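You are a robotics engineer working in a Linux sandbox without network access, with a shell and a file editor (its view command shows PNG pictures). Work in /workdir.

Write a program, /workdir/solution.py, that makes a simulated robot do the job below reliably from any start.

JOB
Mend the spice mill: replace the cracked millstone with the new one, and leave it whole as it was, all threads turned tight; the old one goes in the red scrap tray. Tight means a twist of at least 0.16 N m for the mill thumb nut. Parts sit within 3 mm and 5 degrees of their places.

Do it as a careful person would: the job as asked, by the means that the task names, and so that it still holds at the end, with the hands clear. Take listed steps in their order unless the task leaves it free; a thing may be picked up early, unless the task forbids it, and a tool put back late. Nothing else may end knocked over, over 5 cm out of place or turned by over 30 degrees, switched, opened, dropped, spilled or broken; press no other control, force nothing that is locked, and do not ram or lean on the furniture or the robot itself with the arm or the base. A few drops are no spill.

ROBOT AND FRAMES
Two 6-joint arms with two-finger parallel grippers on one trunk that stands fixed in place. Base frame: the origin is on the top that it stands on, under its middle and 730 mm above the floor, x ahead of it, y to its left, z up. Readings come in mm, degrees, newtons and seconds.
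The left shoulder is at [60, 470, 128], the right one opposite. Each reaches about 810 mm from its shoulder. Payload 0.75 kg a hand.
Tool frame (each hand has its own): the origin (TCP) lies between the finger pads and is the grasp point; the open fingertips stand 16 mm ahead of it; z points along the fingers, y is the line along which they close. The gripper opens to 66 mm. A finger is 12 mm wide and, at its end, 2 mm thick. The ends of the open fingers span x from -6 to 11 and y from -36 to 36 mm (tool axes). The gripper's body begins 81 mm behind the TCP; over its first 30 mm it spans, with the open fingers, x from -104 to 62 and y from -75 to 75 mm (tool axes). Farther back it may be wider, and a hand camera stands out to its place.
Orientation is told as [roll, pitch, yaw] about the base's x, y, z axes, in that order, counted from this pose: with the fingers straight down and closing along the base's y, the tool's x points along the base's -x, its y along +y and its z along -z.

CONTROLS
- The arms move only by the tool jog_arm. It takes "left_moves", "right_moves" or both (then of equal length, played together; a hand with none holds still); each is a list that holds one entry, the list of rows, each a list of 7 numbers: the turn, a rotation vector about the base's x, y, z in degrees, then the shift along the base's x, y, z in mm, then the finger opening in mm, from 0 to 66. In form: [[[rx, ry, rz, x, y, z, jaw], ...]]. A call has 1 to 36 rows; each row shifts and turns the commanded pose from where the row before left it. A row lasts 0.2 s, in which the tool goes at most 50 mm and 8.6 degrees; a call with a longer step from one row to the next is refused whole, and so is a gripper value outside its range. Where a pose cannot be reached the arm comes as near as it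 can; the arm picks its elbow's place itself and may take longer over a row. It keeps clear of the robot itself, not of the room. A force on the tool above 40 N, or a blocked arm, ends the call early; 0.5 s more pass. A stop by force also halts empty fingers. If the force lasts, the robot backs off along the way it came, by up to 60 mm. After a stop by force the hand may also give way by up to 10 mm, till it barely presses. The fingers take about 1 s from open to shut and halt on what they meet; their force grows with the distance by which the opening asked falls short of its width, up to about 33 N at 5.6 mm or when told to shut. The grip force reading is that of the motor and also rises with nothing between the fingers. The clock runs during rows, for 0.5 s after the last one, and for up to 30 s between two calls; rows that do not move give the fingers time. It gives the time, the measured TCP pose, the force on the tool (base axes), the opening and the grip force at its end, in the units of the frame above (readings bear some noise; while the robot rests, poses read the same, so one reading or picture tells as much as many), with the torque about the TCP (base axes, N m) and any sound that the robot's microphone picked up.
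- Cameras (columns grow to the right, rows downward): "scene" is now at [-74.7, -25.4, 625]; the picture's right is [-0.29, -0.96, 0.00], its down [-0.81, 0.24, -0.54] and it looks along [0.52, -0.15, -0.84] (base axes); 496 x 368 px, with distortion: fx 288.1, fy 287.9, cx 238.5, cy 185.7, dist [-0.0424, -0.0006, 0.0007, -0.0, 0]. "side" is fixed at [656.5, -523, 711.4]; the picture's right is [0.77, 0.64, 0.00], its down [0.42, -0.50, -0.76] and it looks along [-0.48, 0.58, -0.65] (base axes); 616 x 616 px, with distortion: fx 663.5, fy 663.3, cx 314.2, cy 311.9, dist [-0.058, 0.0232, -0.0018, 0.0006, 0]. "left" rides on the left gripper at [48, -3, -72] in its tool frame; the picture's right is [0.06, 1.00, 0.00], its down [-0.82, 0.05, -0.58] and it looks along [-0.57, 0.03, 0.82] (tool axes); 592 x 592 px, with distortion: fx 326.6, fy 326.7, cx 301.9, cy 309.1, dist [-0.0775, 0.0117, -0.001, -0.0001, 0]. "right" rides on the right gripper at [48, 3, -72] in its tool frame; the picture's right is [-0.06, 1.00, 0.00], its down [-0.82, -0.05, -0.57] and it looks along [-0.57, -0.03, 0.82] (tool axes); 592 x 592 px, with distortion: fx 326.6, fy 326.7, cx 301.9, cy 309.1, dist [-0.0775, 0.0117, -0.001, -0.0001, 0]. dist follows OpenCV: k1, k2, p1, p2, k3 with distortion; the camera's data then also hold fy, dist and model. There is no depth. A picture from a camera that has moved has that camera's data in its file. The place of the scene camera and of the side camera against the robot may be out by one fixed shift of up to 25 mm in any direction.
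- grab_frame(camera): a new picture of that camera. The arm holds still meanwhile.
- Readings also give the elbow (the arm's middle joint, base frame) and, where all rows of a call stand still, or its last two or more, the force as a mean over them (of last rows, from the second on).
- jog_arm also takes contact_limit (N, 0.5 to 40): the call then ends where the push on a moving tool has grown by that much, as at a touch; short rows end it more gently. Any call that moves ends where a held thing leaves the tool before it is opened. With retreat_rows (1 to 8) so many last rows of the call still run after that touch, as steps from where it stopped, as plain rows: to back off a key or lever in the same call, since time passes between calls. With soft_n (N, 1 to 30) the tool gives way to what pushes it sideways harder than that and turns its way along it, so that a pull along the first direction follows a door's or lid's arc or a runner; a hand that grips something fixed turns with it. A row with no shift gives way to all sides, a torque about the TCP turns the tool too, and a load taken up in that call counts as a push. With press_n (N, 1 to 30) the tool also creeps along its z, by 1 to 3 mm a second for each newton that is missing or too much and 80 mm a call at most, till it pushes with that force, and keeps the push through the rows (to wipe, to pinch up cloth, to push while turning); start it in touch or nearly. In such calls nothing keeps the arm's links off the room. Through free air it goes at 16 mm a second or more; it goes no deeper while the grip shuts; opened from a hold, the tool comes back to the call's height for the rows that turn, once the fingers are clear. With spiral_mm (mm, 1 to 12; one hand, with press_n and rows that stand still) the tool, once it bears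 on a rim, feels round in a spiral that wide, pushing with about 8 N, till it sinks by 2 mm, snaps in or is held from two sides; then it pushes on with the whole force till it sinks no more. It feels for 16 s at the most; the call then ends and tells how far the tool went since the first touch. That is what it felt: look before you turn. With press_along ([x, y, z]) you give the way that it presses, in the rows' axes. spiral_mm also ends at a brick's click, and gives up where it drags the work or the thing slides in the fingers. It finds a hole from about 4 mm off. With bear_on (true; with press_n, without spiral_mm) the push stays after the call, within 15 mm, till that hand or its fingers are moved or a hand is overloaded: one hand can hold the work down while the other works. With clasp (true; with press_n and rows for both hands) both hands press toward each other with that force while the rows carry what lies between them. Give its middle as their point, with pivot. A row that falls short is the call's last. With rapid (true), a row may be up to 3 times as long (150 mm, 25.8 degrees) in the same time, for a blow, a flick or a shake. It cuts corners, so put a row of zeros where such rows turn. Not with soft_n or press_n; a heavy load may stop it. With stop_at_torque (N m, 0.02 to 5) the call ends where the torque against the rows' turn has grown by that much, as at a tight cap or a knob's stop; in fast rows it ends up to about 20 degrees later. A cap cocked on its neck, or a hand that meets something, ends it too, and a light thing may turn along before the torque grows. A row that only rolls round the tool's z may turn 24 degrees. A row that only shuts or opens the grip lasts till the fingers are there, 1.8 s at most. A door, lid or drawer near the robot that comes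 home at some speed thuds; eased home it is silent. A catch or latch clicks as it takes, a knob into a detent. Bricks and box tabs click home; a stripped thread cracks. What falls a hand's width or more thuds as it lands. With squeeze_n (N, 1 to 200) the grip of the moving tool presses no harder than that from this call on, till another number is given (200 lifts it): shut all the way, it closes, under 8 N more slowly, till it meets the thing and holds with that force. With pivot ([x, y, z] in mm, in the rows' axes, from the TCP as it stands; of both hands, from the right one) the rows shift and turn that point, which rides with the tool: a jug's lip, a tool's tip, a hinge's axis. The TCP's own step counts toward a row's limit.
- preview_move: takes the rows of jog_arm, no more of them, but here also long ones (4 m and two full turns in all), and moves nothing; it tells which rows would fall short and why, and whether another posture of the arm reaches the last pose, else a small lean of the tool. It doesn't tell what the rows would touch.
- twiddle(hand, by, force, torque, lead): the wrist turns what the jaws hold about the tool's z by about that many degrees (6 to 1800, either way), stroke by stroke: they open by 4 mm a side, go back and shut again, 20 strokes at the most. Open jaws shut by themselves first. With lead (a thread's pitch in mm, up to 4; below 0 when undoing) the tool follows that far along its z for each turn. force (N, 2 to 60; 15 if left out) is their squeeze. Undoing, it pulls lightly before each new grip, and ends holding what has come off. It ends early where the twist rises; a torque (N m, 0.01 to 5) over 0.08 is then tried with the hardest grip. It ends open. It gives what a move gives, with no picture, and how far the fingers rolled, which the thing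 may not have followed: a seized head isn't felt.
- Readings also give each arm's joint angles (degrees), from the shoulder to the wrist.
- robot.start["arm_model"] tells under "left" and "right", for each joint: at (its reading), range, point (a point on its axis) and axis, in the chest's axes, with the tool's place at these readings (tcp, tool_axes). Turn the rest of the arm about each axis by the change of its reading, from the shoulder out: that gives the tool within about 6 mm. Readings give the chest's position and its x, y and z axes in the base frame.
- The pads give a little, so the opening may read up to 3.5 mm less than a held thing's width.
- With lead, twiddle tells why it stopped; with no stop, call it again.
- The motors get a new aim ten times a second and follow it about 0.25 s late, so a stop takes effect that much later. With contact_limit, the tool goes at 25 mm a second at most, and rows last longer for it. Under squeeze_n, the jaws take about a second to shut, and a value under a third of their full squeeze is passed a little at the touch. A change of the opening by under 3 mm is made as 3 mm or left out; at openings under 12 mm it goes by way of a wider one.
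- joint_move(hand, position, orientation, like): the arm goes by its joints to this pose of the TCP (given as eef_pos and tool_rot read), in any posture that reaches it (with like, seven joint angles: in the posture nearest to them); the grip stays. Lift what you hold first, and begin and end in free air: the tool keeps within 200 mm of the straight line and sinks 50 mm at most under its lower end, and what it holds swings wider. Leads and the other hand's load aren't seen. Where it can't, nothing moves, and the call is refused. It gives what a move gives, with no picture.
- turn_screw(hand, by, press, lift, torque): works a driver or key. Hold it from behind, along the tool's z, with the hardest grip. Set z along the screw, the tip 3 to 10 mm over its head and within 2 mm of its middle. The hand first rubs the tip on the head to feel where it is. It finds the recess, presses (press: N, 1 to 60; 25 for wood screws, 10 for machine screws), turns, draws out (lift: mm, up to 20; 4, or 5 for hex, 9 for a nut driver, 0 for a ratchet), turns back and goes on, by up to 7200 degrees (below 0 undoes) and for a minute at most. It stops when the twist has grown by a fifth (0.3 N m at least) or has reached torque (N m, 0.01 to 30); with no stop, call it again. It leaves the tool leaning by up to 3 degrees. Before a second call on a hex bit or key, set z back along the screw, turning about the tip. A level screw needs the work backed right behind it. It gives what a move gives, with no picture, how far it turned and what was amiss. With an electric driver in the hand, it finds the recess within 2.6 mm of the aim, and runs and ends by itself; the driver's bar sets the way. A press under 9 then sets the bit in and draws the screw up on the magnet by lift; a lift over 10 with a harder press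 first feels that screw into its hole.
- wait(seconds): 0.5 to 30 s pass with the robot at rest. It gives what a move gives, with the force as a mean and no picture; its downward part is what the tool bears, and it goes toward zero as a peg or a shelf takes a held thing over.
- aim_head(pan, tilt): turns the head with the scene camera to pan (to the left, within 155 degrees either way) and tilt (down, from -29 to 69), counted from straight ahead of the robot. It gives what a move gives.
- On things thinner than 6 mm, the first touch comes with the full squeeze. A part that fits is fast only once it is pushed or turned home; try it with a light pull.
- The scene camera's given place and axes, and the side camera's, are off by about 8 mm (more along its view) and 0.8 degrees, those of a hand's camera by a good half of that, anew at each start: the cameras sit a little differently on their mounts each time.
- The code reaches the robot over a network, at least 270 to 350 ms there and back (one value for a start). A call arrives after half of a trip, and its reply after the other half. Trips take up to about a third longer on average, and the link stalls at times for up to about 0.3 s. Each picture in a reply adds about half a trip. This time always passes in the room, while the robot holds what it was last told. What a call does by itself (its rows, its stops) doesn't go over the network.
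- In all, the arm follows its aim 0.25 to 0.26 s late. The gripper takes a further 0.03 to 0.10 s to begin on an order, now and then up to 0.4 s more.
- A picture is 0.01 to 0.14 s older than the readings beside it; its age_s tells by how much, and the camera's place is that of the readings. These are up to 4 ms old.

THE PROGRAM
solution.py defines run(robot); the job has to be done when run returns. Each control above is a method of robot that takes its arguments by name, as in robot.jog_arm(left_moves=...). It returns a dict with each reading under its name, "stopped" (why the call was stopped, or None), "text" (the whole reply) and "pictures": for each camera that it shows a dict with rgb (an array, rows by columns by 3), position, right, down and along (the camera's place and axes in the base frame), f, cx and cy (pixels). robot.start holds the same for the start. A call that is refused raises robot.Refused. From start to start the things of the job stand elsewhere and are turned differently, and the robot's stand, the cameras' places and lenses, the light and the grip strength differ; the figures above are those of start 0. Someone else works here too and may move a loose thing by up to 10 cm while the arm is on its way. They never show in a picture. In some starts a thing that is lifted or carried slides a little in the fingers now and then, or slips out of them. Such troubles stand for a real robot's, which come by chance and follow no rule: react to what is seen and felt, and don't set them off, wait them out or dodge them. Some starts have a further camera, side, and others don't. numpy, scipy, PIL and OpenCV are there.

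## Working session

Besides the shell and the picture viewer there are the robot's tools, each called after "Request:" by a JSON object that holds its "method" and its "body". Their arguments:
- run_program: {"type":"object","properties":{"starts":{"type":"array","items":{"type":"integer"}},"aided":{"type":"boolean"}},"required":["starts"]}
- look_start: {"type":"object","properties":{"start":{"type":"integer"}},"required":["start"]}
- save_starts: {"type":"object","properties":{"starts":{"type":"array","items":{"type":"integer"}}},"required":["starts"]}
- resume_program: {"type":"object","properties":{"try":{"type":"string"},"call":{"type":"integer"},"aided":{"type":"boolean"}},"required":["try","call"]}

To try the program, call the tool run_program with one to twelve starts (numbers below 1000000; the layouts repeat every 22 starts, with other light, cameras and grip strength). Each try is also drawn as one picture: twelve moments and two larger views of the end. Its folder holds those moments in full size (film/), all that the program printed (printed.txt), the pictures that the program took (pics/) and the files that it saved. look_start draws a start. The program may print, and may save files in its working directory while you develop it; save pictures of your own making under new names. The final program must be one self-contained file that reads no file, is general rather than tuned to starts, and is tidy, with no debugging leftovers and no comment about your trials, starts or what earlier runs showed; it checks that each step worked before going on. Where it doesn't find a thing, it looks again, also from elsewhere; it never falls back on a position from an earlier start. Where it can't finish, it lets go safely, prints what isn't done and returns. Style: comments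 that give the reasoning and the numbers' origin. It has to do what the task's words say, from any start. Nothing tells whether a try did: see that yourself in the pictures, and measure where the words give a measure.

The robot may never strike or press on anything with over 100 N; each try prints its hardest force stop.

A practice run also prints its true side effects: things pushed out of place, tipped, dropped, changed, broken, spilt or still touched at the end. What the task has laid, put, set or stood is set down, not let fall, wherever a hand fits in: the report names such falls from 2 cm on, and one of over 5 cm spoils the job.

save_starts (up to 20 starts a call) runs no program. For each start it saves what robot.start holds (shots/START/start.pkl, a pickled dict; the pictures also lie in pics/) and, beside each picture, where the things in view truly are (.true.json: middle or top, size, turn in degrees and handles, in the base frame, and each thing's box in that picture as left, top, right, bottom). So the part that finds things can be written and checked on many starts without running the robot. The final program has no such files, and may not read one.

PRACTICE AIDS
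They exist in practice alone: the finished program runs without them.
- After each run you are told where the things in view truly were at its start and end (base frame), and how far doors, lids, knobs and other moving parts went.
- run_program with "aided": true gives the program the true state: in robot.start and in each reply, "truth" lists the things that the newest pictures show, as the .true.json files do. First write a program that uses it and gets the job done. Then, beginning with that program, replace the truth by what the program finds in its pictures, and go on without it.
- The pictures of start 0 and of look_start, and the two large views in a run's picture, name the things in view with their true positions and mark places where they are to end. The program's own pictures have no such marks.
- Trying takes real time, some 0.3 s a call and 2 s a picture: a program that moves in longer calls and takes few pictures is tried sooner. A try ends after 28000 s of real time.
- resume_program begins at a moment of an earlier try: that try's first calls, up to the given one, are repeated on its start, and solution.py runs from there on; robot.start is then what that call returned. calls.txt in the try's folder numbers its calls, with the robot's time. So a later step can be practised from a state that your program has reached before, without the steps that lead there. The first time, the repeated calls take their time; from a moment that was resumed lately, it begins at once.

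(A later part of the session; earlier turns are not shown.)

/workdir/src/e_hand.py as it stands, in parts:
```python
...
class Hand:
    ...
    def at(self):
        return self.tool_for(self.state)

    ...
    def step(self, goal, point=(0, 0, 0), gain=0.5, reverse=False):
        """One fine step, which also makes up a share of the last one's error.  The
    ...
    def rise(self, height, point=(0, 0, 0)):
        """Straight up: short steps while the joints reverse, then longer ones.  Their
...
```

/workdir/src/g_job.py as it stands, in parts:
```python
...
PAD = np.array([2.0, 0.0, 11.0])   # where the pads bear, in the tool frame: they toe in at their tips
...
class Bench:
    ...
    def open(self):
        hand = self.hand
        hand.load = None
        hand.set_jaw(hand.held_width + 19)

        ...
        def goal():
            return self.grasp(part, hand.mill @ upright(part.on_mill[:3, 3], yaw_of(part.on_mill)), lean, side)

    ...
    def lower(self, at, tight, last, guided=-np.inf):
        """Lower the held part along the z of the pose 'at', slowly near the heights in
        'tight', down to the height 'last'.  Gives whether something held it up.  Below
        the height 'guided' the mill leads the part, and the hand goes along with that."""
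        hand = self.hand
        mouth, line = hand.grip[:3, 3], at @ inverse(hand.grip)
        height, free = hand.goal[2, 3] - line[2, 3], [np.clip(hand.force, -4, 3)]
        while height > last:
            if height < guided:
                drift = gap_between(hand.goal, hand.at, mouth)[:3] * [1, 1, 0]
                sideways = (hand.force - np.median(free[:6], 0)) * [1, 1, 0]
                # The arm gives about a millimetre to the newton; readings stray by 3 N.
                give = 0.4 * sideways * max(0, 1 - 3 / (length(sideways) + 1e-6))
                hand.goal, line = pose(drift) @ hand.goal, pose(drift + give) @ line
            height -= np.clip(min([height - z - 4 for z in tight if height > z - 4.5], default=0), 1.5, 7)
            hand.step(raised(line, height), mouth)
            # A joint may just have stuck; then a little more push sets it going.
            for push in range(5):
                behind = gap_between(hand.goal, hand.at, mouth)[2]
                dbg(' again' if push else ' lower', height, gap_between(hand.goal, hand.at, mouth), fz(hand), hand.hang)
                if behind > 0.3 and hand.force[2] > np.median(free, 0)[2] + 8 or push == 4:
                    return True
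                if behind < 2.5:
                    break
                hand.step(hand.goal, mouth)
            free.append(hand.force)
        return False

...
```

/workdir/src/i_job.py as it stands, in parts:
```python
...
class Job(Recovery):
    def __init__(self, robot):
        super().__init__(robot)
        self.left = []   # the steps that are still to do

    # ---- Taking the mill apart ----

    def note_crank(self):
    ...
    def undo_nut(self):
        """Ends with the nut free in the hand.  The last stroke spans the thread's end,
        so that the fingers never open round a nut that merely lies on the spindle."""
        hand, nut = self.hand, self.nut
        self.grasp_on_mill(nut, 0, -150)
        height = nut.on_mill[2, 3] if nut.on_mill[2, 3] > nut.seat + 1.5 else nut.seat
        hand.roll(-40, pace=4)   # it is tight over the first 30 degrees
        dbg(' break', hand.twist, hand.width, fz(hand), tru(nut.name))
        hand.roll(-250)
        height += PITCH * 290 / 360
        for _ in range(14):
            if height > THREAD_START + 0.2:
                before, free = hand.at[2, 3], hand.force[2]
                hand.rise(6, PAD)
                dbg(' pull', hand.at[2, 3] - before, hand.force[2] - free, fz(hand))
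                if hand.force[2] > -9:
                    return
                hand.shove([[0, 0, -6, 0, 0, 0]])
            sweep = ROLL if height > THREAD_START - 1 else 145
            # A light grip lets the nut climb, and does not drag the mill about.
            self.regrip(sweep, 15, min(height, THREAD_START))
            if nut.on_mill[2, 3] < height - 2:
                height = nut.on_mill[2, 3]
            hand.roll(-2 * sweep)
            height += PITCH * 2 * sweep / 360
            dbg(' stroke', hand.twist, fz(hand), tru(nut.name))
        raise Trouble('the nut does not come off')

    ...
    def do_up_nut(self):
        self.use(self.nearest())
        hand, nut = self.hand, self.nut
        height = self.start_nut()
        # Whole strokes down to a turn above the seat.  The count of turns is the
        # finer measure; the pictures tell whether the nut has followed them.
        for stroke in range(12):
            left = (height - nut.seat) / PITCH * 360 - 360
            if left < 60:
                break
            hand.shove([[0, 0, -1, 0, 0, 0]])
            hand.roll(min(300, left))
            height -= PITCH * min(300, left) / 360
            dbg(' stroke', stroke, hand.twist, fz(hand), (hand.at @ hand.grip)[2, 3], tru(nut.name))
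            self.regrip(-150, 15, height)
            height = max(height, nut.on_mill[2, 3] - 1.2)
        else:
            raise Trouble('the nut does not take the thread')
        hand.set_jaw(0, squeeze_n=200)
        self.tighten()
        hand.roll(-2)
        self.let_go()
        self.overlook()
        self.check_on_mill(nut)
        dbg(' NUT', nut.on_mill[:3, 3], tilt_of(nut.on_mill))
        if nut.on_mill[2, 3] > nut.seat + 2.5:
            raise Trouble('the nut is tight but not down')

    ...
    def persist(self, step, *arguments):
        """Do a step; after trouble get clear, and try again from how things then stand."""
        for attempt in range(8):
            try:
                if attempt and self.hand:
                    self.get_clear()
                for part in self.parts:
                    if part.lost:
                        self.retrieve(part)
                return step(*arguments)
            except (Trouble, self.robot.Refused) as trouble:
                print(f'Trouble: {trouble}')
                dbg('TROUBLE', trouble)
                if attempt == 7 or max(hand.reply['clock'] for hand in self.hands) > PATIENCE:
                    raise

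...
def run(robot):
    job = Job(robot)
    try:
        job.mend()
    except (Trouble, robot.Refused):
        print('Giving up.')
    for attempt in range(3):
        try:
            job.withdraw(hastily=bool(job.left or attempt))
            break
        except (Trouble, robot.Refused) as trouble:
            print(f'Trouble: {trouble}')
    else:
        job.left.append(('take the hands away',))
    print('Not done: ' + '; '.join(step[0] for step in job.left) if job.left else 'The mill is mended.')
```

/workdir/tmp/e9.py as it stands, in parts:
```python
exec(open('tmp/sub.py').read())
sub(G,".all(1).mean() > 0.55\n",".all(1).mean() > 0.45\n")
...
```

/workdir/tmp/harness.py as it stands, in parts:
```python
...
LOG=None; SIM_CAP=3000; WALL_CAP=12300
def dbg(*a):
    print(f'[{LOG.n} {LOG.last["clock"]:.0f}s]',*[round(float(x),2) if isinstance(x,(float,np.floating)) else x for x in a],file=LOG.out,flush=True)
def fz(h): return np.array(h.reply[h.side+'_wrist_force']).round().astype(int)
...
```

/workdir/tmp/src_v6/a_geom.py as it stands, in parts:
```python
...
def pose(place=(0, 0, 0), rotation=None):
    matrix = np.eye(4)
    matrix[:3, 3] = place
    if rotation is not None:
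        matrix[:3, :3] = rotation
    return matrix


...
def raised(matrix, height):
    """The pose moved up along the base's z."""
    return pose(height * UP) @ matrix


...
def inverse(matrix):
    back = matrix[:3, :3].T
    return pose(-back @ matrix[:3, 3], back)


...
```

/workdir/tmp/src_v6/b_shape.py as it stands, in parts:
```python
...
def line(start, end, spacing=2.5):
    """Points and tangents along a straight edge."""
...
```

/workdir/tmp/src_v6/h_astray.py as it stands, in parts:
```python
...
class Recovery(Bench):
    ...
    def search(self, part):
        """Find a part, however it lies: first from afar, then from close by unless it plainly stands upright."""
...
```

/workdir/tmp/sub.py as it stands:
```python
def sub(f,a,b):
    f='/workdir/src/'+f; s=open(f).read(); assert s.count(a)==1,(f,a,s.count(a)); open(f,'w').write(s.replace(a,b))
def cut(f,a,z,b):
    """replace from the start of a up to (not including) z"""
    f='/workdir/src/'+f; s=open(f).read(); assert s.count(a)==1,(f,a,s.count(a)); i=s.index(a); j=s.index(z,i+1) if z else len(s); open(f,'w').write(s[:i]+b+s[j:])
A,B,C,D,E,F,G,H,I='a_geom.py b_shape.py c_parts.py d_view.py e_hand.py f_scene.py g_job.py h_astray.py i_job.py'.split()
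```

```bash
cd /workdir/tmp; cat t8.py; python3 t8.py 2>&1 | tail -40; ls -la --time-style=full-iso ../runs/024_start0 ../runs/023_start13 | head -30
```

```text
import glob,re
def sq(l): return re.sub(r' +',' ',l.split('s]',1)[1]).replace('[ ','[').replace(' ]',']')
for d in sorted(glob.glob('/workdir/runs/02[1-9]*/out.txt')):
    T=open(d).read().split('\n')
    for i in [i for i,l in enumerate(T) if 'PUT ON mill thumb nut' in l]:
        seg=[]
        for l in T[i+1:]:
            seg.append(l)
            if 'regrip' in l or 'TROUBLE' in l: break
        low=[l for l in seg if ' lower' in l or ' again' in l]
        hu=[sq(l).split(' to seat')[0][11:] for l in seg if 'held up' in l]
        ld=[re.findall(r'\[[^\]]*\]',sq(l))[2] for l in seg if ' load' in l]
        print(d.split('/')[-2][:3]+d.split('/')[-2][9:],hu,ld,'w',sum('wiggle' in l for l in seg),[sq(l)[:40] for l in seg if 'started' in l],re.findall(r'\[[^\]]*\]',sq(seg[-1]))[-1:] )
0210 [' [-0.5 -0. 160.2] [-0.9 0.2]'] ['[-0.5 0.2]', '[-1.1 -0.7]'] w 0 [' started -0.01 [0 0 2] 159.01 T[176,-84,'] ['[-0.5 0. 159.1]']
0211 [' [-0.8 -0.8 160.] [2. 0.1]'] ['[-2.3 -0.2]', '[-4.3 -0.7]'] w 0 [' started -0.04 [0 0 4] 158.19 T[148,66,1'] ['[-0.6 -0.6 159.]']
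02111 [] ['[-3. -0.5]'] w 0 [] []
02111 [] ['[-2.8 -2.]'] w 0 [] []
02111 [' [-0.2 -0.3 160.9] [0.9 1.6]'] ['[-2.5 -3.1]', '[-3.4 -3.5]'] w 0 [' started -0.01 [1 1 0] 163.16 T[180,-3,1'] []
02112 [' [-1.4 -0.4 160.3] [-1.2 -1.]'] ['[-3.6 -0.3]', '[-5.3 -0.3]'] w 0 [' started -0.07 [3 6 6] 158.46 T[237,-46,'] ['[-1.9 -0.6 159.5]']
02114 [' [0.3 0.5 161.5] [2.3 6.2]'] ['[-1.8 1.2]', '[-8.5 -0.2]'] w 0 [' started -0.02 [-1 0 5] 159.97 T[133,26,'] ['[0.5 0.6 159.4]']
0212 [' [1. 0.7 160.4] [-0. 1.]'] ['[-0.9 0.8]', '[-2. 1.]'] w 0 [' started -0.02 [0 5 -1] 157.64 T[151,31,'] ['[0.8 1. 159.1]']
0213 [' [-0.8 1.1 165.3] [2.5 0.5]', ' [-0. -1.1 163.5] [-2.8 4.8]', ' [-0.7 1.6 160.3] [0.7 1.4]'] ['[-0.1 0.2]', '[0.1 -2.2]', '[-4.4 -0.9]', '[-5.7 -1.7]'] w 5 [' started -0.02 [0 4 10] 151.77 T[170,-6,'] ['[-0.1 1.8 159.]']
0217 [' [0.3 -0.8 159.6] [-1. -0.7]'] ['[-1.9 0.5]', '[-3.6 0.5]'] w 0 [' started -0.04 [1 -2 -1] 157.8 T[190,-61'] ['[0.7 -0.7 158.9]']
0219 [' [-0. 0.2 160.2] [-1.6 -0.2]'] ['[-0.4 -0.9]', '[-1.3 -2.4]'] w 0 [' started -0.02 [1 2 7] 158.01 T[153,-41,'] ['[0.2 0.3 159.6]']
02515 [' [0.5 -1.1 160.2] [-1.5 -1.4]'] ['[-3.3 -0.2]', '[-5. 1.2]'] w 0 [' started -0.04 [2 2 2] 157.64 T[184,-27,'] ['[0.6 -1.1 159.7]']
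02516 [' [0.2 -0.2 159.8] [-0.8 0.6]'] ['[-3. 0.1]', '[-3.9 -0.4]'] w 0 [' started -0.06 [0 1 4] 158.07 T[146,-33,'] ['[0.2 -0.4 158.7]']
02517 [' [1.3 0.9 159.8] [-0.6 0.6]'] ['[-3.5 0.4]', '[-3.9 -0.1]'] w 0 [' started -0.08 [1 4 7] 158.36 T[165,-8,1'] ['[0.9 0.9 158.7]']
02518 [' [0.3 -1.5 159.8] [-0.4 -0.8]'] ['[-1.6 -0.2]', '[-2.9 -0.1]'] w 0 [' started -0.02 [0 -6 4] 157.4 T[170,-82,'] ['[0.2 -1. 158.9]']
0253 [' [2. -1.5 163.2] [-3.3 1.]', ' [-0.2 0.8 161.] [1.2 0.9]'] ['[-1.1 -2.3]', '[-2.6 0.]', '[-3.5 -1.2]'] w 1 [' started -0.08 [-3 5 8] 157.21 T[170,-5,'] ['[0.1 0.7 159.3]']
0258 [] [] w 0 [] []
0258 [' [0.2 -0.9 159.8] [-0.3 -1.6]'] ['[-1.9 -0.6]', '[-3.8 -0.3]'] w 0 [' started -0.07 [-1 -3 5] 157.74 T[131,-1'] ['[-0.2 -0.8 158.2]']
02734 [' [0.9 -0.8 160.] [-1. -1.9]'] ['[-5.1 1.9]', '[-7.3 2.3]'] w 0 [' started -0.05 [3 2 7] 157.39 '] ['[0.4 -0.8 158.6]']
02735 [' [-0.1 0.3 161.1] [-5.5 0.2]'] ['[-0.9 -0.3]', '[-6.5 -0.1]'] w 0 [' started 0.0 [2 2 4] 160.95 '] ['[-0.3 0.3 159.8]']
02736 [' [0.3 -0.2 159.8] [1.2 -0.]'] ['[-3. -0.6]', '[-4. -0.2]'] w 0 [' started -0.06 [1 -3 3] 157.96 '] ['[0.5 0.1 158.7]']
02737 [' [0.3 0.4 160.2] [-0.9 0.]'] ['[-2.4 0.6]', '[-3.8 0.7]'] w 0 [' started -0.04 [1 1 4] 159.04 '] ['[0.1 0.3 158.8]']
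02738 [' [0.1 -1.2 159.5] [-0.5 -1.9]'] ['[-2.5 0.2]', '[-5. 0.7]'] w 0 [' started -0.06 [2 0 5] 157.65 '] ['[-0.2 -0.9 158.2]']
02740 [' [1.1 -0.6 160.4] [-0.9 0.7]'] ['[-5.4 -0.4]', '[-6.5 -0.8]'] w 0 [' started -0.03 [0 2 5] 157.29 '] ['[0.8 -0.4 159.3]']
02741 [' [-0.3 -0.9 162.4] [0.7 -0.1]', ' [0.9 2.4 160.1] [0.2 1.6]'] ['[-0.7 0.2]', '[-0.7 -0.6]', '[-1.3 -0.4]'] w 4 [' started -0.05 [0 -3 3] 158.15 '] ['[1.1 2.8 159.1]']
02742 [' [0. 2. 161.8] [3.4 6.]'] ['[-2.7 0.3]', '[-9. -2.3]'] w 0 [' started -0.0 [0 1 -1] 162.75 '] []
02743 [' [-1. -0.2 162.7] [0.1 0.1]', ' [1.3 -0.1 160.] [1.1 -0.1]'] ['[-1.9 -0.5]', '[-2.1 -0.7]', '[-2.4 -1.]'] w 4 [' started -0.03 [0 -1 4] 157.2 '] ['[1.2 0.1 159.]']
02744 [' [0.6 0.3 160.1] [-2. 0.4]'] ['[-1. 0.7]', '[-2.4 -0.9]'] w 0 [' started -0.0 [1 0 4] 158.71 '] ['[0.4 0.4 158.8]']
02745 [' [0.5 -0.6 159.8] [0.6 0.1]'] ['[-0.8 -0.4]', '[-1.5 -0.2]'] w 0 [' started -0.03 [-1 2 2] 158.21 '] ['[0.4 -0.5 159.]']
../runs/023_start13:
total 2260
drwxr-xr-x   2 agent agent    4096 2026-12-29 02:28:01.850042573 +0000 .
drwxr-xr-x 107 agent agent    4096 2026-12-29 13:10:51.624310447 +0000 ..
-rw-r--r--   1 agent agent    9823 1970-01-01 00:00:00.000000000 +0000 calls.txt
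-rw-r--r--   1 agent agent 1395352 1970-01-01 00:00:00.000000000 +0000 film.png
-rw-r--r--   1 agent agent  802739 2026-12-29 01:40:08.188515147 +0000 log.pkl
-rw-r--r--   1 agent agent       0 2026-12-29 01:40:00.376514906 +0000 out.txt
-rw-r--r--   1 agent agent       0 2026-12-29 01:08:14.991038519 +0000 printed.txt
-rw-r--r--   1 agent agent   91379 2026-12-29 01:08:14.518583623 +0000 solution.py

../runs/024_start0:
total 49308
drwxr-xr-x   4 agent agent     4096 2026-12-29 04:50:26.977658821 +0000 .
drwxr-xr-x 107 agent agent     4096 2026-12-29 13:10:51.624310447 +0000 ..
-rw-r--r--   1 agent agent    15415 1970-01-01 00:00:00.000000000 +0000 calls.txt
drwxr-xr-x   2 agent agent     4096 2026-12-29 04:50:26.861658826 +0000 film
-rw-r--r--   1 agent agent  1344802 1970-01-01 00:00:00.000000000 +0000 film.png
-rw-r--r--   1 agent agent 48939373 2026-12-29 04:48:14.801664757 +0000 log.pkl
-rw-r--r--   1 agent agent    40057 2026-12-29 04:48:14.669664762 +0000 out.txt
drwxr-xr-x   2 agent agent    12288 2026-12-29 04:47:22.516170181 +0000 pics
-rw-r--r--   1 agent agent     1720 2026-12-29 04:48:14.665664763 +0000 printed.txt
-rw-r--r--   1 agent agent   107397 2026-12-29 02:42:55.188422486 +0000 solution.py
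```

```bash
cd /workdir; cat src/a_geom.py src/b_shape.py src/c_parts.py
```

```text
import contextlib
import functools
import itertools

import cv2
import numpy as np
from scipy.optimize import lsq_linear
from scipy.spatial.transform import Rotation

# --------------------------------------------------------------------------
# Geometry.  Millimetres and degrees throughout; a pose is a 4 x 4 matrix.
# --------------------------------------------------------------------------

UP = np.array([0.0, 0.0, 1.0])
FINGERS_DOWN = np.diag([-1.0, 1.0, -1.0])   # the tool at roll = pitch = yaw = 0


class Trouble(Exception):
    """A step did not work out."""


class OutOfReach(Trouble):
    """The arm would meet a stop or the robot's own body."""


def turn(vector):
    """Rotation matrix of a rotation vector."""
    return cv2.Rodrigues(np.radians(np.asarray(vector, float)))[0]


def turn_vector(matrix):
    return Rotation.from_matrix(matrix[:3, :3]).as_rotvec(degrees=True)


def pose(place=(0, 0, 0), rotation=None):
    matrix = np.eye(4)
    matrix[:3, 3] = place
    if rotation is not None:
        matrix[:3, :3] = rotation
    return matrix


def upright(place, yaw=0.0):
    return pose(place, turn([0, 0, yaw]))


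def raised(matrix, height):
    """The pose moved up along the base's z."""
    return pose(height * UP) @ matrix


def flat(matrix):
    """The pose stood upright on the table."""
    return upright(matrix[:3, 3] * [1, 1, 0], yaw_of(matrix))


def inverse(matrix):
    back = matrix[:3, :3].T
    return pose(-back @ matrix[:3, 3], back)


def carry(matrix, points):
    return np.asarray(points, float) @ matrix[:3, :3].T + matrix[:3, 3]


def nudged(matrix, change, pivot):
    """The pose turned by change[3:] about a pivot, then shifted by change[:3]."""
    rotation = turn(change[3:])
    return pose(pivot - rotation @ pivot + change[:3], rotation) @ matrix


def squared(matrix):
    """The nearest true rotation to a matrix of rounded numbers."""
    left, _, right = np.linalg.svd(matrix)
    return left @ right


def bearing(vector):
    return np.degrees(np.arctan2(vector[1], vector[0]))


def heading(angle):
    return np.array([np.cos(np.radians(angle)), np.sin(np.radians(angle)), 0.0])


def yaw_of(matrix):
    return bearing(matrix[:3, 0])


def tilt_of(matrix):
    return np.degrees(np.arccos(np.clip(matrix[2, 2], -1, 1)))


def wrap(angle, period=360.0):
    return (angle + period / 2) % period - period / 2


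def length(vectors):
    return np.linalg.norm(vectors, axis=-1)


# --------------------------------------------------------------------------
# Shapes: where a part is solid, and which edges it shows to a camera.
# --------------------------------------------------------------------------

SKIN = 0.35   # solids are shrunk by this much so that they don't hide their own edges


def line(start, end, spacing=2.5):
    """Points and tangents along a straight edge."""
    start, end = np.array(start, float), np.array(end, float)
    count = max(3, int(length(end - start) / spacing))
    share = (np.arange(count) + 0.5) / count
    return (start + share[:, None] * (end - start),
            np.tile((end - start) / length(end - start), (count, 1)))


def ring(radius, z, centre=(0, 0)):
    count = int(14 + 1.3 * radius)
    angle = np.arange(count) * 2 * np.pi / count
    cos, sin = np.cos(angle), np.sin(angle)
    return (np.column_stack([centre[0] + radius * cos, centre[1] + radius * sin, np.full(count, z)]),
            np.column_stack([-sin, cos, 0 * angle]))


class Lathe:
    """A turned body.  Its profile is a loop of (radius, z, marks): 'r' marks a
    corner that shows as a ring, 'w' an outer wall from there to the next corner."""

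    def __init__(self, profile, centre=(0.0, 0.0)):
        self.profile, self.centre = profile, np.array(centre, float)
        corners = np.array([corner[:2] for corner in profile], float)
        self.corners, self.low = corners, corners[:, 1].min() - 1
        cells = (corners - [0, self.low]) * 8
        grid = np.zeros((int(cells[:, 1].max()) + 9, int(cells[:, 0].max()) + 9), np.uint8)
        cv2.fillPoly(grid, [np.round(cells).astype(np.int32)], 1)
        self.grid = cv2.distanceTransform(grid, cv2.DIST_L2, 3) > 8 * SKIN + 1

    def solid(self, points):
        radius = np.hypot(points[..., 0] - self.centre[0], points[..., 1] - self.centre[1])
        column = np.minimum(radius * 8, self.grid.shape[1] - 1).astype(int)
        row = np.clip((points[..., 2] - self.low) * 8, 0, self.grid.shape[0] - 1).astype(int)
        return self.grid[row, column]

    def gaps(self, points):
        beyond = np.column_stack([length(points[:, :2] - self.centre), points[:, 2]])[:, None] - self.corners
        return np.maximum(beyond.max(2).min(1), self.low - points[:, 2])

    def edges(self, eye):
        found = []
        away = eye[:2] - self.centre
        for (r0, z0, marks), (r1, z1, _) in zip(self.profile, self.profile[1:] + self.profile[:1]):
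            if 'r' in marks:
                found.append(ring(r0, z0, self.centre))
            if 'w' in marks:
                # A cone's outline is where the line of sight grazes it.
                cosine = (r0 + (r1 - r0) * (eye[2] - z0) / (z1 - z0)) / max(length(away), 1e-6)
                for sign in (1, -1) if abs(cosine) < 1 else ():
                    out = heading(bearing(away) + sign * np.degrees(np.arccos(cosine)))[:2]
                    found.append(line([*(self.centre + r0 * out), z0], [*(self.centre + r1 * out), z1]))
        return found


class Prism:
    """An upright prism on a convex outline (corners counter-clockwise).  Corners
    that are rounded on the real part are left out of the edges by 'trim'."""

    def __init__(self, corners, z0, z1, levels, trim=0.0, spacing=2.5):
        self.corners, self.z0, self.z1 = np.array(corners, float), z0, z1
        ends = np.roll(self.corners, -1, 0)
        along = (ends - self.corners) / length(ends - self.corners)[:, None]
        self.normals = along[:, ::-1] * [1, -1]
        self.offsets = (self.normals * self.corners).sum(1)
        self.lines = [line([*a, z], [*b, z], spacing) for z in levels
                      for a, b in zip(self.corners + trim * along, ends - trim * along)]
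        if not trim:
            self.lines += [line([*corner, z0], [*corner, z1], spacing) for corner in self.corners]

    def solid(self, points):
        within = (points[..., 2] > self.z0 + SKIN) & (points[..., 2] < self.z1 - SKIN)
        within[within] = (points[within][:, :2] @ self.normals.T < self.offsets - SKIN).all(-1)
        return within

    def gaps(self, points):
        return np.maximum((points[:, :2] @ self.normals.T - self.offsets).max(1), points[:, 2] - self.z1)

    def edges(self, eye):
        return self.lines


class Marks:
    """Edges with no body of their own: a hole's mouth, a printed spot."""

    def __init__(self, lines):
        self.lines = lines

    def solid(self, points):
        return np.zeros(points.shape[:-1], bool)

    def gaps(self, points):
        return np.full(len(points), np.inf)

    def edges(self, eye):
        return self.lines


def polygon(sides, across_flats):
    """Corners of a regular polygon that has a flat facing along x."""
    radius = across_flats / 2 / np.cos(np.pi / sides)
    return radius * np.array([heading((k + 0.5) * 360 / sides)[:2] for k in range(sides)])


class Shape:
    """Bodies that move as one, each with its pose in the shape's frame."""

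    def __init__(self, bodies, height):
        self.bodies = [body if isinstance(body, tuple) else (body, np.eye(4)) for body in bodies]
        self.height = height

    def solid(self, points):
        return np.any([body.solid(carry(inverse(at), points)) for body, at in self.bodies], 0)

    def gaps(self, points):
        """About how far the points are from the shape, with turned bodies taken as stacks of cylinders."""
        return np.min([body.gaps(carry(inverse(at), points)) for body, at in self.bodies], 0)

    def edges(self, eye):
        return [(carry(at, points), tangents @ at[:3, :3].T) for body, at in self.bodies
                for points, tangents in body.edges(carry(inverse(at), eye))]

    def stuff(self):
        """A few hundred points spread through the shape's solid."""
        corners = np.vstack([points for points, _ in self.edges(1000 * UP)])
        points = np.random.default_rng(0).uniform(corners.min(0), corners.max(0), (6000, 3))
        return points[self.solid(points)][:300]

    def foot(self, at):
        """The point under the shape's middle at the height of its lowest edge."""
        points = carry(at, np.vstack([points for points, _ in self.edges(1000 * UP)]))
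        return np.r_[(points.min(0) + points.max(0))[:2] / 2, points[:, 2].min()]

    def laid(self, place, tilt, towards, spin=0):
        """The pose in which it rests on a place with its top tilted towards a bearing."""
        at = pose(rotation=turn(tilt * heading(towards + 90)) @ turn((towards + spin) * UP))
        return pose(place - self.foot(at)) @ at


class Fingers:
    """Both fingers in the tool frame.  The corners were triangulated from hand
    camera pictures at several openings: the tip, 16 mm ahead of the TCP, spans
    x = -1.5 to 8.4; the inner face recedes by 1 in 10 and the back by 4.4 in 10."""

    height = 0.0

    def __init__(self, opening):
        self.half = opening / 2

    def solid(self, points):
        x, y, back = points[..., 0], abs(points[..., 1]) - self.half, 16 - points[..., 2]
        bulge = np.clip(back - 38, 0, 12) * 1.2
        return ((back > -0.7) & (back < 75) & (y > 0.1 * back - 0.7) & (y < 2.2 + 0.46 * back + bulge)
                & (x > -2.3 - 0.37 * back) & (x < 9.2 + 0.2 * back + bulge))

    def edges(self, eye):
        edges = [line([7.0, 0, 16], [0.0, 0, 16], 1.0),
                 line([-2.25, 0.11, 13.9], [-25.8, 6.7, -50], 3.0),
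                 line([8.7, 2.08, 14.3], [16.45, 19.5, -25], 2.0)]
        return [((points + [0, self.half, 0]) * [1, sign, 1], tangents * [1, sign, 1])
                for sign in (1, -1) for points, tangents in edges]

    def hull(self):
        """Points along the fingers' four long edges."""
        return np.array([(x, sign * (self.half + y), 16 - back) for back in (0, 4, 10, 18, 28, 40, 55, 70)
                         for x in (-1.5 - 0.37 * back, 8.4 + 0.2 * back)
                         for y in (0.1 * back, 2 + 0.46 * back) for sign in (1, -1)])


# Points round the rest of the gripper, from the task's figures: the fingers' rail, the mount
# that stands out on one side, the camera on the other, and the wrist behind them.
GRIPPER = np.array([*itertools.product((-30, 0, 30), (-75, -45, 45, 75), (-81, -111)),
                    *itertools.product((-108, -80, -55), (-25, 0, 25), (-81, -111)),
                    *itertools.product((40, 64), (-12, 12), (-70,)),
                    *itertools.product((-35, 35), (-35, 35), (-160, -210))], float)


# --------------------------------------------------------------------------
# The parts.  Sizes come from fitting these models to hand camera pictures
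# taken from all round.  Each origin is the middle of the part's underside.
# --------------------------------------------------------------------------

def hexagon(z0, z1, across_flats=15.1):
    return Prism(polygon(6, across_flats), z0, z1, (z0, z1), spacing=1.5)


def cylinder(radius, top):
    return Lathe([(0, 0, ''), (radius, 0, ''), (radius, top, ''), (0, top, '')])


# A square plinth with the fixed bed stone and the spindle.
BASE = Shape([Prism(polygon(4, 132), 0, 30.2, (0, 30.2), trim=10, spacing=6),
              Prism(polygon(4, 126.3), 30, 33.6, (33.6,), trim=10, spacing=6),
              Lathe([(0, 33, ''), (45.2, 33.6, 'rw'), (45.2, 49.6, 'r'), (43.2, 52, 'r'), (3.95, 52, 'w'),
                     (3.95, 150, 'w'), (3.95, 162, ''), (3, 162.9, 'r'), (0, 162.9, '')])], 163)
STONE = Shape([Lathe([(4.4, 0, ''), (42, 0, 'rw'), (42, 18.1, 'r'), (40, 20.4, 'r'), (13, 20.4, 'rw'),
                      (13, 33, 'r'), (4.4, 33, '')]),
               hexagon(33, 41.1),
               Marks([ring(4.4, 41.1)] + [ring(3.1, 20.4, 17.1 * heading(60 * k)) for k in range(6)])], 41)
SLEEVE = Shape([Lathe([(4.5, 0, ''), (12.4, 0, 'rw'), (12.4, 8.8, 'r'), (10.05, 9.5, 'w'), (10.05, 54.4, 'r'),
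                       (4.5, 54.4, '')]),
                hexagon(54.4, 65.7), Marks([ring(4.5, 65.7)])], 66)
HOOD = Shape([Lathe([(46.2, 0, 'r'), (49.8, 0, ''), (49.8, 2.1, 'r'), (47.9, 2.2, 'w'), (47.9, 41.3, 'r'),
                     (46.2, 44.9, 'rw'), (23, 54.5, 'rw'), (23, 67.5, 'r'), (20.9, 67.5, 'r'), (20.9, 53, 'r'),
                     (40, 36, '')])], 68)
HOPPER = Shape([Lathe([(16.3, 0, 'r'), (19, 0, 'rw'), (19, 10, ''), (23.1, 10, 'w'), (28.7, 17.8, 'rw'),
                       (28.7, 36.2, 'r'), (26.6, 36.2, 'r'), (26.6, 20.5, 'r'), (16.3, 11.4, 'r')])], 36)
# The crank's arm runs along its x, from the hub with the six-sided hole to the knob.
CRANK = Shape([Lathe([(9.3, 0, ''), (13.05, 0, 'rw'), (13.05, 12, 'r'), (9.3, 12, '')]),
               Marks(Prism(polygon(6, 15.6), 12, 12, (12,), trim=0.3, spacing=1.5).lines),
               Prism([(10, -6.9), (76, -6.9), (76, 6.9), (10, 6.9)], 0, 4, ()),
               Marks([line((14, y, 4), (58, y, 4)) for y in (-6.9, 6.9)]),
               Lathe([(0, 4, ''), (6, 9, ''), (10, 17, 'w'), (10, 31.5, 'rw'), (5, 37, 'r'), (0, 37, '')], (66, 0))],
              12)
NUT = Shape([Lathe([(4.25, 0, ''), (10.8, 0, 'rw'), (10.8, 4.5, ''), (14.9, 4.5, 'rw'), (14.9, 13.5, ''),
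                    (14.2, 14.8, 'r'), (4.25, 14.8, 'r')])], 15)
TRAY = Shape([Prism(polygon(4, 2) * [76, 66], 0, 12, (0,), trim=16, spacing=5),
              Prism(polygon(4, 2) * [79, 69], 12, 30, (30,), trim=16, spacing=5)], 30)

# Things that are only kept clear of: the tray's walls, the robot's post, which leans back,
# and the foot of an arm.  The last two are as large as preview_move takes them to be.
WALLS = Shape([Prism(polygon(4, 2) * size + sign * np.array(middle), 0, 30, ())
               for size, middle in (((79, 3), (0, 66)), ((3, 69), (76, 0))) for sign in (1, -1)], 30)
POST_AXIS = turn([0, -13.5, 0])
POST = Shape([cylinder(52, 90), (cylinder(22, 640), pose(rotation=POST_AXIS))], 640)
FOOT = Shape([cylinder(115, 85), cylinder(45, 200)], 200)

# The least and the greatest tints (see View.tints) that each shape shows, glints and shade
# included.  The polished sleeve also mirrors the table.
BRASS = (0.18, -4, -1.2), (0.7, 0.05, 1)
TINTS = {STONE: ((0.03, 0.0, -0.6), (0.3, 0.4, 1)), SLEEVE: ((-0.15, -0.3, -1.3), (0.3, 0.4, 1.2)),
         HOOD: BRASS, NUT: BRASS, HOPPER: ((-4, 0.3, -2), (-0.05, 2, 1)), CRANK: ((0.04, -0.35, -2), (0.55, 0.35, 0.3))}

OPEN = 66.0   # the gripper's widest opening
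SPINDLE_TOP = 163.0
TRAY_FLOOR = 4.0


class Part:
    """A loose part, how it is handled, and what is known about it.

    radius  half its greatest width
    seat    height of its underside on the mill
    hold    height on the part at which the pads take it
    width   its width there
    squeeze the grip in N: all there is for metal and stone, less for the thin hopper
    tight   heights of its underside at which it has to pass a close fit
    period  the turn after which it fits again (None for round parts)
    rests   the ways it can lie when it has fallen over: its tilt, and its turn about its own axis"""

    def __init__(self, name, shape, radius, seat, hold, width, squeeze, tight, period=None, rests=()):
        self.name, self.shape, self.radius, self.seat, self.hold = name, shape, radius, seat, hold
        self.width, self.squeeze, self.tight, self.period, self.rests = width, squeeze, tight, period, rests
        self.opening = min(OPEN, width + 20)
        self.at = np.eye(4)             # where it was last seen off the mill
        self.on_mill = pose(seat * UP)  # its pose in the mill's frame
        self.hand = None                # the hand that has set it aside
        self.lost = False               # whether it has to be looked for, and perhaps stood up again
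        self.awkward = False            # whether it lies where it cannot be taken in the usual way
        self.tried = []                 # poses of the tool in which picking it up has failed
```

```bash
cd /workdir; cat src/d_view.py src/f_scene.py
```

```text
# --------------------------------------------------------------------------
# Pictures, and fitting a shape's edges to them.
# --------------------------------------------------------------------------

class Fit:
    """A pose found in a picture.  'support' is the share of the edge points that
    should be in sight and do lie on an edge, 'spread' the covariance of the pose."""

    def __init__(self, at, support=0.0, count=0, score=0.0, spread=None):
        self.at, self.support, self.count, self.score, self.spread = at, support, count, score, spread


class View:
    """One picture with its camera.  'at' is the camera's pose (x right, y down,
    z ahead) and 'blinds' lists the (shape, pose) pairs that may hide things."""

    def __init__(self, picture):
        self.rgb = np.ascontiguousarray(picture['rgb'][..., :3])
        self.size = np.array(self.rgb.shape[1::-1])
        self.focal = np.array([picture['f'], picture.get('fy', picture['f'])], float)
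        self.middle = np.array([picture['cx'], picture['cy']], float)
        self.lens = np.array(picture.get('dist', np.zeros(5)), float)
        self.at = pose(picture['position'],
                       squared(np.column_stack([picture[axis] for axis in ('right', 'down', 'along')])))
        self.blinds = []
        # The square root gives edges in the shade a weight like that of lit ones.
        self.tone = cv2.GaussianBlur(16 * np.sqrt(self.rgb.astype(np.float32) + 4), (0, 0), 0.7)
        self.ridges = {}

    def tints(self):
        """Logarithms of red over green, of blue over green and of green, counted
        from those of the green table top; so light and colour cast drop out."""
        light = np.log(cv2.GaussianBlur(self.rgb.astype(np.float32), (0, 0), 1) + 6)
        tints = np.dstack([light[..., 0] - light[..., 1], light[..., 2] - light[..., 1], light[..., 1]])
        lit = tints[::3, ::3][light[::3, ::3, 1] > np.log(45)]
        green = -lit[:, 0] - 0.25 * np.maximum(lit[:, 1], -0.4)
        table = np.median(lit[green >= np.percentile(green, 80)], 0)
        return tints - np.median(lit[abs(lit - table)[:, :2].max(1) < 0.1], 0)

    def project(self, points):
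        local = (np.asarray(points, float) - self.at[:3, 3]) @ self.at[:3, :3]
        depth = np.maximum(local[..., 2], 1.0)
        x, y = local[..., 0] / depth, local[..., 1] / depth
        r2 = np.minimum(x * x + y * y, 3.0)
        k1, k2, p1, p2, k3 = self.lens
        gain = 1 + r2 * (k1 + r2 * (k2 + r2 * k3))
        return np.stack([x * gain + 2 * p1 * x * y + p2 * (r2 + 2 * x * x),
                         y * gain + 2 * p2 * x * y + p1 * (r2 + 2 * y * y)], -1) * self.focal + self.middle

    def holds(self, pixels, margin=0):
        return ((pixels >= margin) & (pixels <= self.size - 1 - margin)).all(-1)

    def in_sight(self, points, blinds):
        """Which points lie in the picture with no solid between them and the lens."""
        seen = self.holds(self.project(points), 5)
        towards = self.at[:3, 3] - points
        far = length(towards)
        # Fine steps near the point, where its own part hides it; coarser ones beyond.
        steps = np.cumsum(np.linspace(0.6, 3.4, 130))
        for shape, at in blinds:
            ids = np.flatnonzero(seen)
            share = np.minimum(steps / far[ids, None], 0.9)
            path = points[ids, None] + share[..., None] * towards[ids, None]
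            seen[ids] = ~shape.solid(carry(inverse(at), path)).any(1)
        return seen

    def outline(self, shape, at, blinds=()):
        """The shape's edge points in sight, in its own frame, with their tangents."""
        edges = shape.edges(carry(inverse(at), self.at[:3, 3]))
        points, tangents = (np.vstack(part) for part in zip(*edges))
        own = [] if isinstance(shape, Fingers) else [(shape, at)]
        seen = self.in_sight(carry(at, points), own + list(blinds) + self.blinds)
        return points[seen], tangents[seen]

    def across(self, points, tangents, at):
        """Pixels of edge points, and unit normals of the edges there."""
        pixels = self.project(carry(at, points))
        along = self.project(carry(at, points + 0.1 * tangents)) - pixels
        return pixels, along[:, ::-1] * [1, -1] / (length(along)[:, None] + 1e-9)

    def steps_across(self, pixels, normals, reach):
        """Offsets and weights of the four clearest colour steps along each normal."""
        offsets = np.arange(-reach - 1, reach + 1.01, 0.5)
        probes = pixels[:, None] + offsets[:, None] * normals[:, None]
        along = (normals[:, ::-1] * [1, -1])[:, None]
        profile = sum(cv2.remap(self.tone, (probes + k * along).astype(np.float32), None, cv2.INTER_LINEAR,
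                                borderMode=cv2.BORDER_REPLICATE) for k in (-1.5, -0.5, 0.5, 1.5)) / 4
        slope = length(profile[:, 2:] - profile[:, :-2])
        before, here, after = slope[:, :-2], slope[:, 1:-1], slope[:, 2:]
        peaks = np.where((here >= after) & (here > before), here, 0)
        exact = offsets[2:-2] + 0.25 * (before - after) / np.minimum(before - 2 * here + after, -1e-6)
        best = np.argsort(-peaks, 1)[:, :4]
        strength = np.take_along_axis(peaks, best, 1)
        # Grain stays under a slope of about 2.5 a pixel; from 14 on a step is beyond doubt.
        weight = np.sqrt(np.clip((strength - 2.5) / 11.5, 0, 1))
        return np.where(strength > 0, np.take_along_axis(exact, best, 1), 0), weight

    def ridge_maps(self, slack):
        """Edge strength for eight directions, each edge widened by 'slack' pixels."""
        if slack not in self.ridges:
            soft = cv2.GaussianBlur(self.tone, (0, 0), 1.0)
            dx, dy = cv2.Sobel(soft, -1, 1, 0) / 8, cv2.Sobel(soft, -1, 0, 1) / 8
            slopes = np.array([length(dx * np.float32(c) + dy * np.float32(s))
                               for c, s, _ in (heading(22.5 * k) for k in range(8))])
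            clear = np.sqrt(np.clip((slopes - 1.5) / 9, 0, 1)) * (slopes / (slopes.max(0) + 1e-6)) ** 8
            disc = cv2.getStructuringElement(cv2.MORPH_ELLIPSE, (2 * slack + 1,) * 2)
            self.ridges[slack] = np.array([cv2.blur(cv2.dilate(layer, disc), (slack + 1 | 1,) * 2)
                                           for layer in clear])
        return self.ridges[slack]

    def sweep(self, shape, guess, shifts, blinds=(), slack=2, keep=4):
        """Coarse search: the best few distinct poses among the guess's shifts."""
        points, tangents = self.outline(shape, guess, blinds)
        if len(points) < 10:
            return [(0.0, guess)]
        points, tangents = (part[::len(points) // 250 + 1] for part in (points, tangents))
        normals = self.across(points, tangents, guess)[1]
        layer = np.round(np.degrees(np.arctan2(normals[:, 1], normals[:, 0])) / 22.5).astype(int) % 8
        pixels = np.round(self.project(carry(guess, points) + shifts[:, None])).astype(int)
        inside = self.holds(pixels)
        pixels = np.clip(pixels, 0, self.size - 1)
        scores = (self.ridge_maps(slack)[layer, pixels[..., 1], pixels[..., 0]] * inside).mean(1)
        found = []
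        for _ in range(keep):
            best = scores.argmax()
            if scores[best] <= 0:
                break
            found.append((scores[best], pose(shifts[best]) @ guess))
            scores[abs(pixels[:, ::10] - pixels[best, ::10]).max(-1).mean(1) < 2 * slack + 1] = 0
        return found or [(0.0, guess)]

    def refine(self, shape, start, prior, doubt, blinds=(), reaches=(7, 4, 2.5)):
        """Pull the shape's edges onto the picture's.  'doubt' gives the standard
        deviations of the prior pose: three shifts, three turns about its middle."""
        at, stiffness = start, np.diag(1 / np.asarray(doubt, float) ** 2)
        middle = shape.height / 2 * UP
        for stage, reach in enumerate(reaches):
            if stage != 1:
                points, tangents = self.outline(shape, at, blinds)
            if len(points) < 10:
                return Fit(start)
            anchors, normals = self.across(points, tangents, at)
            offsets, weights = self.steps_across(anchors, normals, reach)
            rows = np.arange(len(points))
            for width in reach * np.array([0.6, 0.45, 0.33, 0.27]):
                world, pivot = carry(at, points), carry(at, middle)
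                pixels = self.project(world)
                gaps = offsets - ((pixels - anchors) * normals).sum(1)[:, None]
                belief = weights * np.exp(-0.5 * (gaps / width) ** 2)
                choice = belief.argmax(1)
                gap, belief = gaps[rows, choice], belief[rows, choice]
                moves = [np.broadcast_to(axis, world.shape) for axis in np.eye(3)]
                moves += [np.cross(np.radians(axis), world - pivot) for axis in np.eye(3)]
                slopes = np.column_stack([((self.project(world + 0.05 * move) - pixels) * normals).sum(1) / 0.05
                                          for move in moves])
                # Neighbouring points share their errors, so each counts as if good to 1.5 px.
                weighted = slopes.T * belief / 1.5 ** 2
                strayed = np.r_[pivot - carry(prior, middle), turn_vector(at @ inverse(prior))]
                firmness = weighted @ slopes + stiffness
                at = nudged(at, np.linalg.solve(firmness, weighted @ gap - stiffness @ strayed), pivot)
        support = np.mean((abs(gap) < 1.0) & (belief > 0.15))
        penalty = 0.5 * strayed @ stiffness @ strayed
        return Fit(at, support, len(points), (belief.sum() - penalty) / (len(points) + 10), np.linalg.inv(firmness))

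    def starts(self, shape, guesses, within, blinds, tries):
        """The likeliest poses up to 'within' mm sideways of these guesses."""
        # Steps of about three pixels, coarser (with wider edges) for a wide search.
        pixel = length(carry(guesses[0], shape.height / 2 * UP) - self.at[:3, 3]) / self.focal[0]
        slack = int(np.clip(within / pixel / 25, 2, 5))
        ticks = np.arange(0, within + 1e-6, 1.4 * slack * pixel)
        ticks = np.r_[-ticks[:0:-1], ticks]
        shifts = np.array([(x, y, 0) for x in ticks for y in ticks])
        starts = [start for guess in guesses for start in self.sweep(shape, guess, shifts, blinds, slack, min(tries, 5))]
        return [at for _, at in sorted(starts, key=lambda start: -start[0])[:tries]]

    def find(self, shape, prior, doubt, within, yaws=(0,), blinds=(), tries=3):
        """Search sideways and over some yaws, then refine."""
        starts = self.starts(shape, [prior @ upright((0, 0, 0), yaw) for yaw in yaws], within, blinds, tries)
        return max((self.refine(shape, start, prior, doubt, blinds) for start in starts), key=lambda fit: fit.score)

    def settle(self, shape, fit, prior, doubt, pivot, blinds=()):
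        """Rings look much alike when a part is tilted and shifted together, so a fit
        can stick there.  Jog it about a point of the part for as long as that helps."""
        for size in (1.0, 1.0, 0.5, 0.5):
            point, before = carry(fit.at, pivot), fit
            sight = (point - self.at[:3, 3]) / length(point - self.at[:3, 3])
            jogs = np.array([[*(4 * sight), 0, 0, 0], [0, 0, 0, *(5 * self.at[:3, 0])],
                             [0, 0, 0, *(5 * np.cross(self.at[:3, 0], UP))]])
            fit = max([fit] + [self.refine(shape, nudged(fit.at, size * jog, point), prior, doubt, blinds, (10, 5, 2.5))
                               for jog in (*jogs, *-jogs)], key=lambda other: other.score)
            if fit.score < before.score + 0.01 and fit.support > 0.6:
                break
        return fit


# --------------------------------------------------------------------------
# The table as a whole: colours laid out on a ground plan.
# --------------------------------------------------------------------------

CELL = 5.0
GROUND = np.stack(np.meshgrid(np.arange(-450, 850, CELL), np.arange(-850, 850, CELL), [0.0], indexing='ij'), -1)[:, :, 0]


def cell_of(place):
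    """Index into a ground plan."""
    index = np.round((np.asarray(place)[..., :2] - GROUND[0, 0, :2]) / CELL).astype(int)
    return tuple(np.moveaxis(np.clip(index, 0, np.array(GROUND.shape[:2]) - 1), -1, 0))


def disc(radius):
    return cv2.getStructuringElement(cv2.MORPH_ELLIPSE, (2 * int(radius / CELL) + 1,) * 2)


def room_round(blocked):
    """For each cell, the distance to the nearest blocked one."""
    return CELL * np.minimum(cv2.distanceTransform((~blocked).astype(np.uint8), cv2.DIST_L2, 5), 1000)


class Plan:
    """What one picture shows of the table."""

    def __init__(self, view):
        self.view = view
        red, blue, bright = np.moveaxis(view.tints, -1, 0)
        # Measured from the table's: stone and paper +0.17 in both; brass +0.4 and
        # under -0.3; the tray over +0.9 in red.  The table strays by 0.08 and 0.11.
        self.masks = {'table': (red > -0.15) & (red < 0.085) & (blue > -0.3) & (blue < 0.09) & (bright > -1.1),
                      'white': (red > 0.05) & (red < 0.3) & (blue > 0.07) & (blue < 0.4) & (bright > 0),
                      'brass': (red > 0.2) & (red < 0.7) & (blue < -0.2) & (bright > -0.9),
                      'red': (red > 0.6) & (blue > -0.5) & (bright > -1.6)}
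        self.bare = cv2.morphologyEx(self.layer('table', 0), cv2.MORPH_OPEN, disc(10)) > 0.5
        cells = np.argwhere(cv2.morphologyEx(self.bare.astype(np.uint8), cv2.MORPH_OPEN, disc(25)))
        self.top = np.zeros(self.bare.shape, np.uint8)
        if len(cells):
            cv2.fillConvexPoly(self.top, cv2.convexHull(cells[:, ::-1].astype(np.int32)), 1)

    def layer(self, colour, z):
        """Which cells show this colour, for things at the height z."""
        points = GROUND + z * UP
        local = (points - self.view.at[:3, 3]) @ self.view.at[:3, :3]
        seen = cv2.remap(self.masks[colour].astype(np.float32), self.view.project(points).astype(np.float32),
                         None, cv2.INTER_NEAREST, borderValue=0)
        return seen * (local[..., 2] > 0.6 * length(local[..., :2]))

    def patches(self, colour, z, radius, keep=4):
        """Middles of patches of this colour and size on the table, the clearest first."""
        inner, outer = disc(radius), disc(1.7 * radius)
        layer = self.layer(colour, z)
        inside, whole = (cv2.filter2D(layer, -1, kernel.astype(np.float32)) for kernel in (inner, outer))
        clear = inside / inner.sum() - 2 * (whole - inside) / (outer.sum() - inner.sum())
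        clear *= cv2.dilate(self.top, disc(30))
        found = []
        while len(found) < keep and clear.max() > 0.15:
            found.append(GROUND[np.unravel_index(clear.argmax(), clear.shape)])
            clear[length(GROUND - found[-1]) < 1.5 * radius] = 0
        return found

    def find(self, shape, colour, z, radius, yaws, least=0.55):
        """The best fit of a shape among the patches of its colour, or None."""
        fits = [self.view.find(shape, upright(place), (25, 25, 15, 1.5, 1.5, 180), 40, yaws, tries=5)
                for place in self.patches(colour, z, radius)]
        return max((fit for fit in fits if fit.support > least), key=lambda fit: fit.score, default=None)

    def leaflet(self):
        """The cells taken up or hidden by the tall paper leaflet: white, and twice a stone's size."""
        white = cv2.morphologyEx(self.layer('white', 0), cv2.MORPH_CLOSE, disc(20))
        labels = cv2.connectedComponents(cv2.morphologyEx(white, cv2.MORPH_OPEN, disc(15)).astype(np.uint8))[1]
        on_table = np.bincount(labels[self.top > 0], minlength=labels.max() + 1) * CELL ** 2
        return (on_table[labels] > 11000) & (labels > 0)
```

```bash
cd /workdir; python3 - <<'EOF'
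exec(open('tmp/sub.py').read())
sub(A,"import contextlib\n",'''"""Mend the spice mill: take it apart, scrap the cracked millstone, and build it up again round the new one.

The head's camera finds the mill, the tray, the new stone and free places on the table.  All fine
work goes by the hand cameras: the edges of a model of each part are fitted to their pictures,
which also teaches each arm how far it truly stands from its readings.  Every step is checked by
sight or by feel, and after trouble it is taken up again from how things then stand.
"""

import contextlib
''')
sub(I,"""                before, free = hand.at[2, 3], hand.force[2]
                hand.rise(6, PAD)
                dbg(' pull', hand.at[2, 3] - before, hand.force[2] - free, fz(hand))
                if hand.force[2] > -9:
""","""                hand.rise(6, PAD)
                dbg(' pull', fz(hand))
                if hand.force[2] > -9:   # a nut that is still on its thread pulls at the whole mill
""")
sub(I,"for stroke in range(12):","for _ in range(12):")
sub(I,"dbg(' stroke', stroke, hand.twist","dbg(' stroke', hand.twist")
sub(I,"""        self.left = []   # the steps that are still to do
""","""        self.left = []   # the steps that are still to do
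        # A picture that shows nothing of use can also upset the sums.
        self.mishaps = Trouble, robot.Refused, ValueError, IndexError, cv2.error
""")
sub(I,"""            except (Trouble, self.robot.Refused) as trouble:
                print(f'Trouble: {trouble}')
                dbg('TROUBLE', trouble)
""","""            except self.mishaps as trouble:
                print(f'Trouble: {trouble}')
                dbg('TROUBLE', trouble, '' if isinstance(trouble, Trouble) else __import__('traceback').format_exc()[-900:])
""")
sub(I,"""    except (Trouble, robot.Refused):
        print('Giving up.')""","""    except job.mishaps:
        print('Giving up.')""")
sub(I,"""        except (Trouble, robot.Refused) as trouble:""","""        except job.mishaps as trouble:""")
sub(G,"mouth, line = hand.grip[:3, 3], at @ inverse(hand.grip)","mouth, track = hand.grip[:3, 3], at @ inverse(hand.grip)")
sub(G,"hand.goal[2, 3] - line[2, 3]","hand.goal[2, 3] - track[2, 3]")
sub(G,"hand.goal, line = pose(drift) @ hand.goal, pose(drift + give) @ line","hand.goal, track = pose(drift) @ hand.goal, pose(drift + give) @ track")
sub(G,"hand.step(raised(line, height), mouth)","hand.step(raised(track, height), mouth)")
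sub(D,"""            disc = cv2.getStructuringElement(cv2.MORPH_ELLIPSE, (2 * slack + 1,) * 2)
            self.ridges[slack] = np.array([cv2.blur(cv2.dilate(layer, disc), (slack + 1 | 1,) * 2)""","""            brush = cv2.getStructuringElement(cv2.MORPH_ELLIPSE, (2 * slack + 1,) * 2)
            self.ridges[slack] = np.array([cv2.blur(cv2.dilate(layer, brush), (slack + 1 | 1,) * 2)""")
open('tmp/clean.py','w').write('''import glob,re,ast,sys
src=''.join(open(f).read() for f in sorted(glob.glob('/workdir/src/[a-y]_*.py')))
out=''.join(l for l in src.splitlines(True) if not l.lstrip().startswith('dbg('))
out=re.sub(r'\\n{4,}','\\n\\n\\n',out)
ast.parse(out)
assert not re.search(r'\\b(dbg|tru|fz|LOG|open)\\(',out.replace('self.open(','').replace('def open(','')),re.findall(r'.*\\b(?:dbg|tru|fz|open)\\(.*',out)
for i,l in enumerate(out.split('\\n'),1):
    if len(l)>120: print(i,len(l),l.strip()[:150])
# locals that are stored but never read
for f in ast.walk(ast.parse(out)):
    if isinstance(f,ast.FunctionDef):
        st={n.id for n in ast.walk(f) if isinstance(n,ast.Name) and isinstance(n.ctx,ast.Store)}|{a.arg for a in f.args.args}
        ld={n.id for n in ast.walk(f) if isinstance(n,ast.Name) and isinstance(n.ctx,ast.Load)}
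        if st-ld-{'_','self'}: print('unused',f.name,st-ld-{'_','self'})
open(sys.argv[1],'w').write(out); print(out.count('\\n'),'lines')
''')
EOF
python3 tmp/clean.py tmp/final.py
```

```text
551 121 starts = [start for guess in guesses for start in self.sweep(shape, guess, shifts, blinds, slack, min(tries, 5))]
862 121 lacking, leading = (np.linalg.solve(slopes, gap) * self.course for gap in (gap_between(at, goal, point), onward))
930 121 GROUND = np.stack(np.meshgrid(np.arange(-450, 850, CELL), np.arange(-850, 850, CELL), [0.0], indexing='ij'), -1)[:, :, 0]
1633 122 return self.easiest(options, part.opening, part, limit) if tilt_of(part.at) < 20 and len(part.tried) < 3 else None
1830 123 hand.shove(np.column_stack([radius * np.cos(angles), radius * np.sin(angles), np.zeros((16, 3)), sway]), mouth)
unused edges {'eye'}
unused edges {'eye'}
unused edges {'eye'}
2116 lines
```

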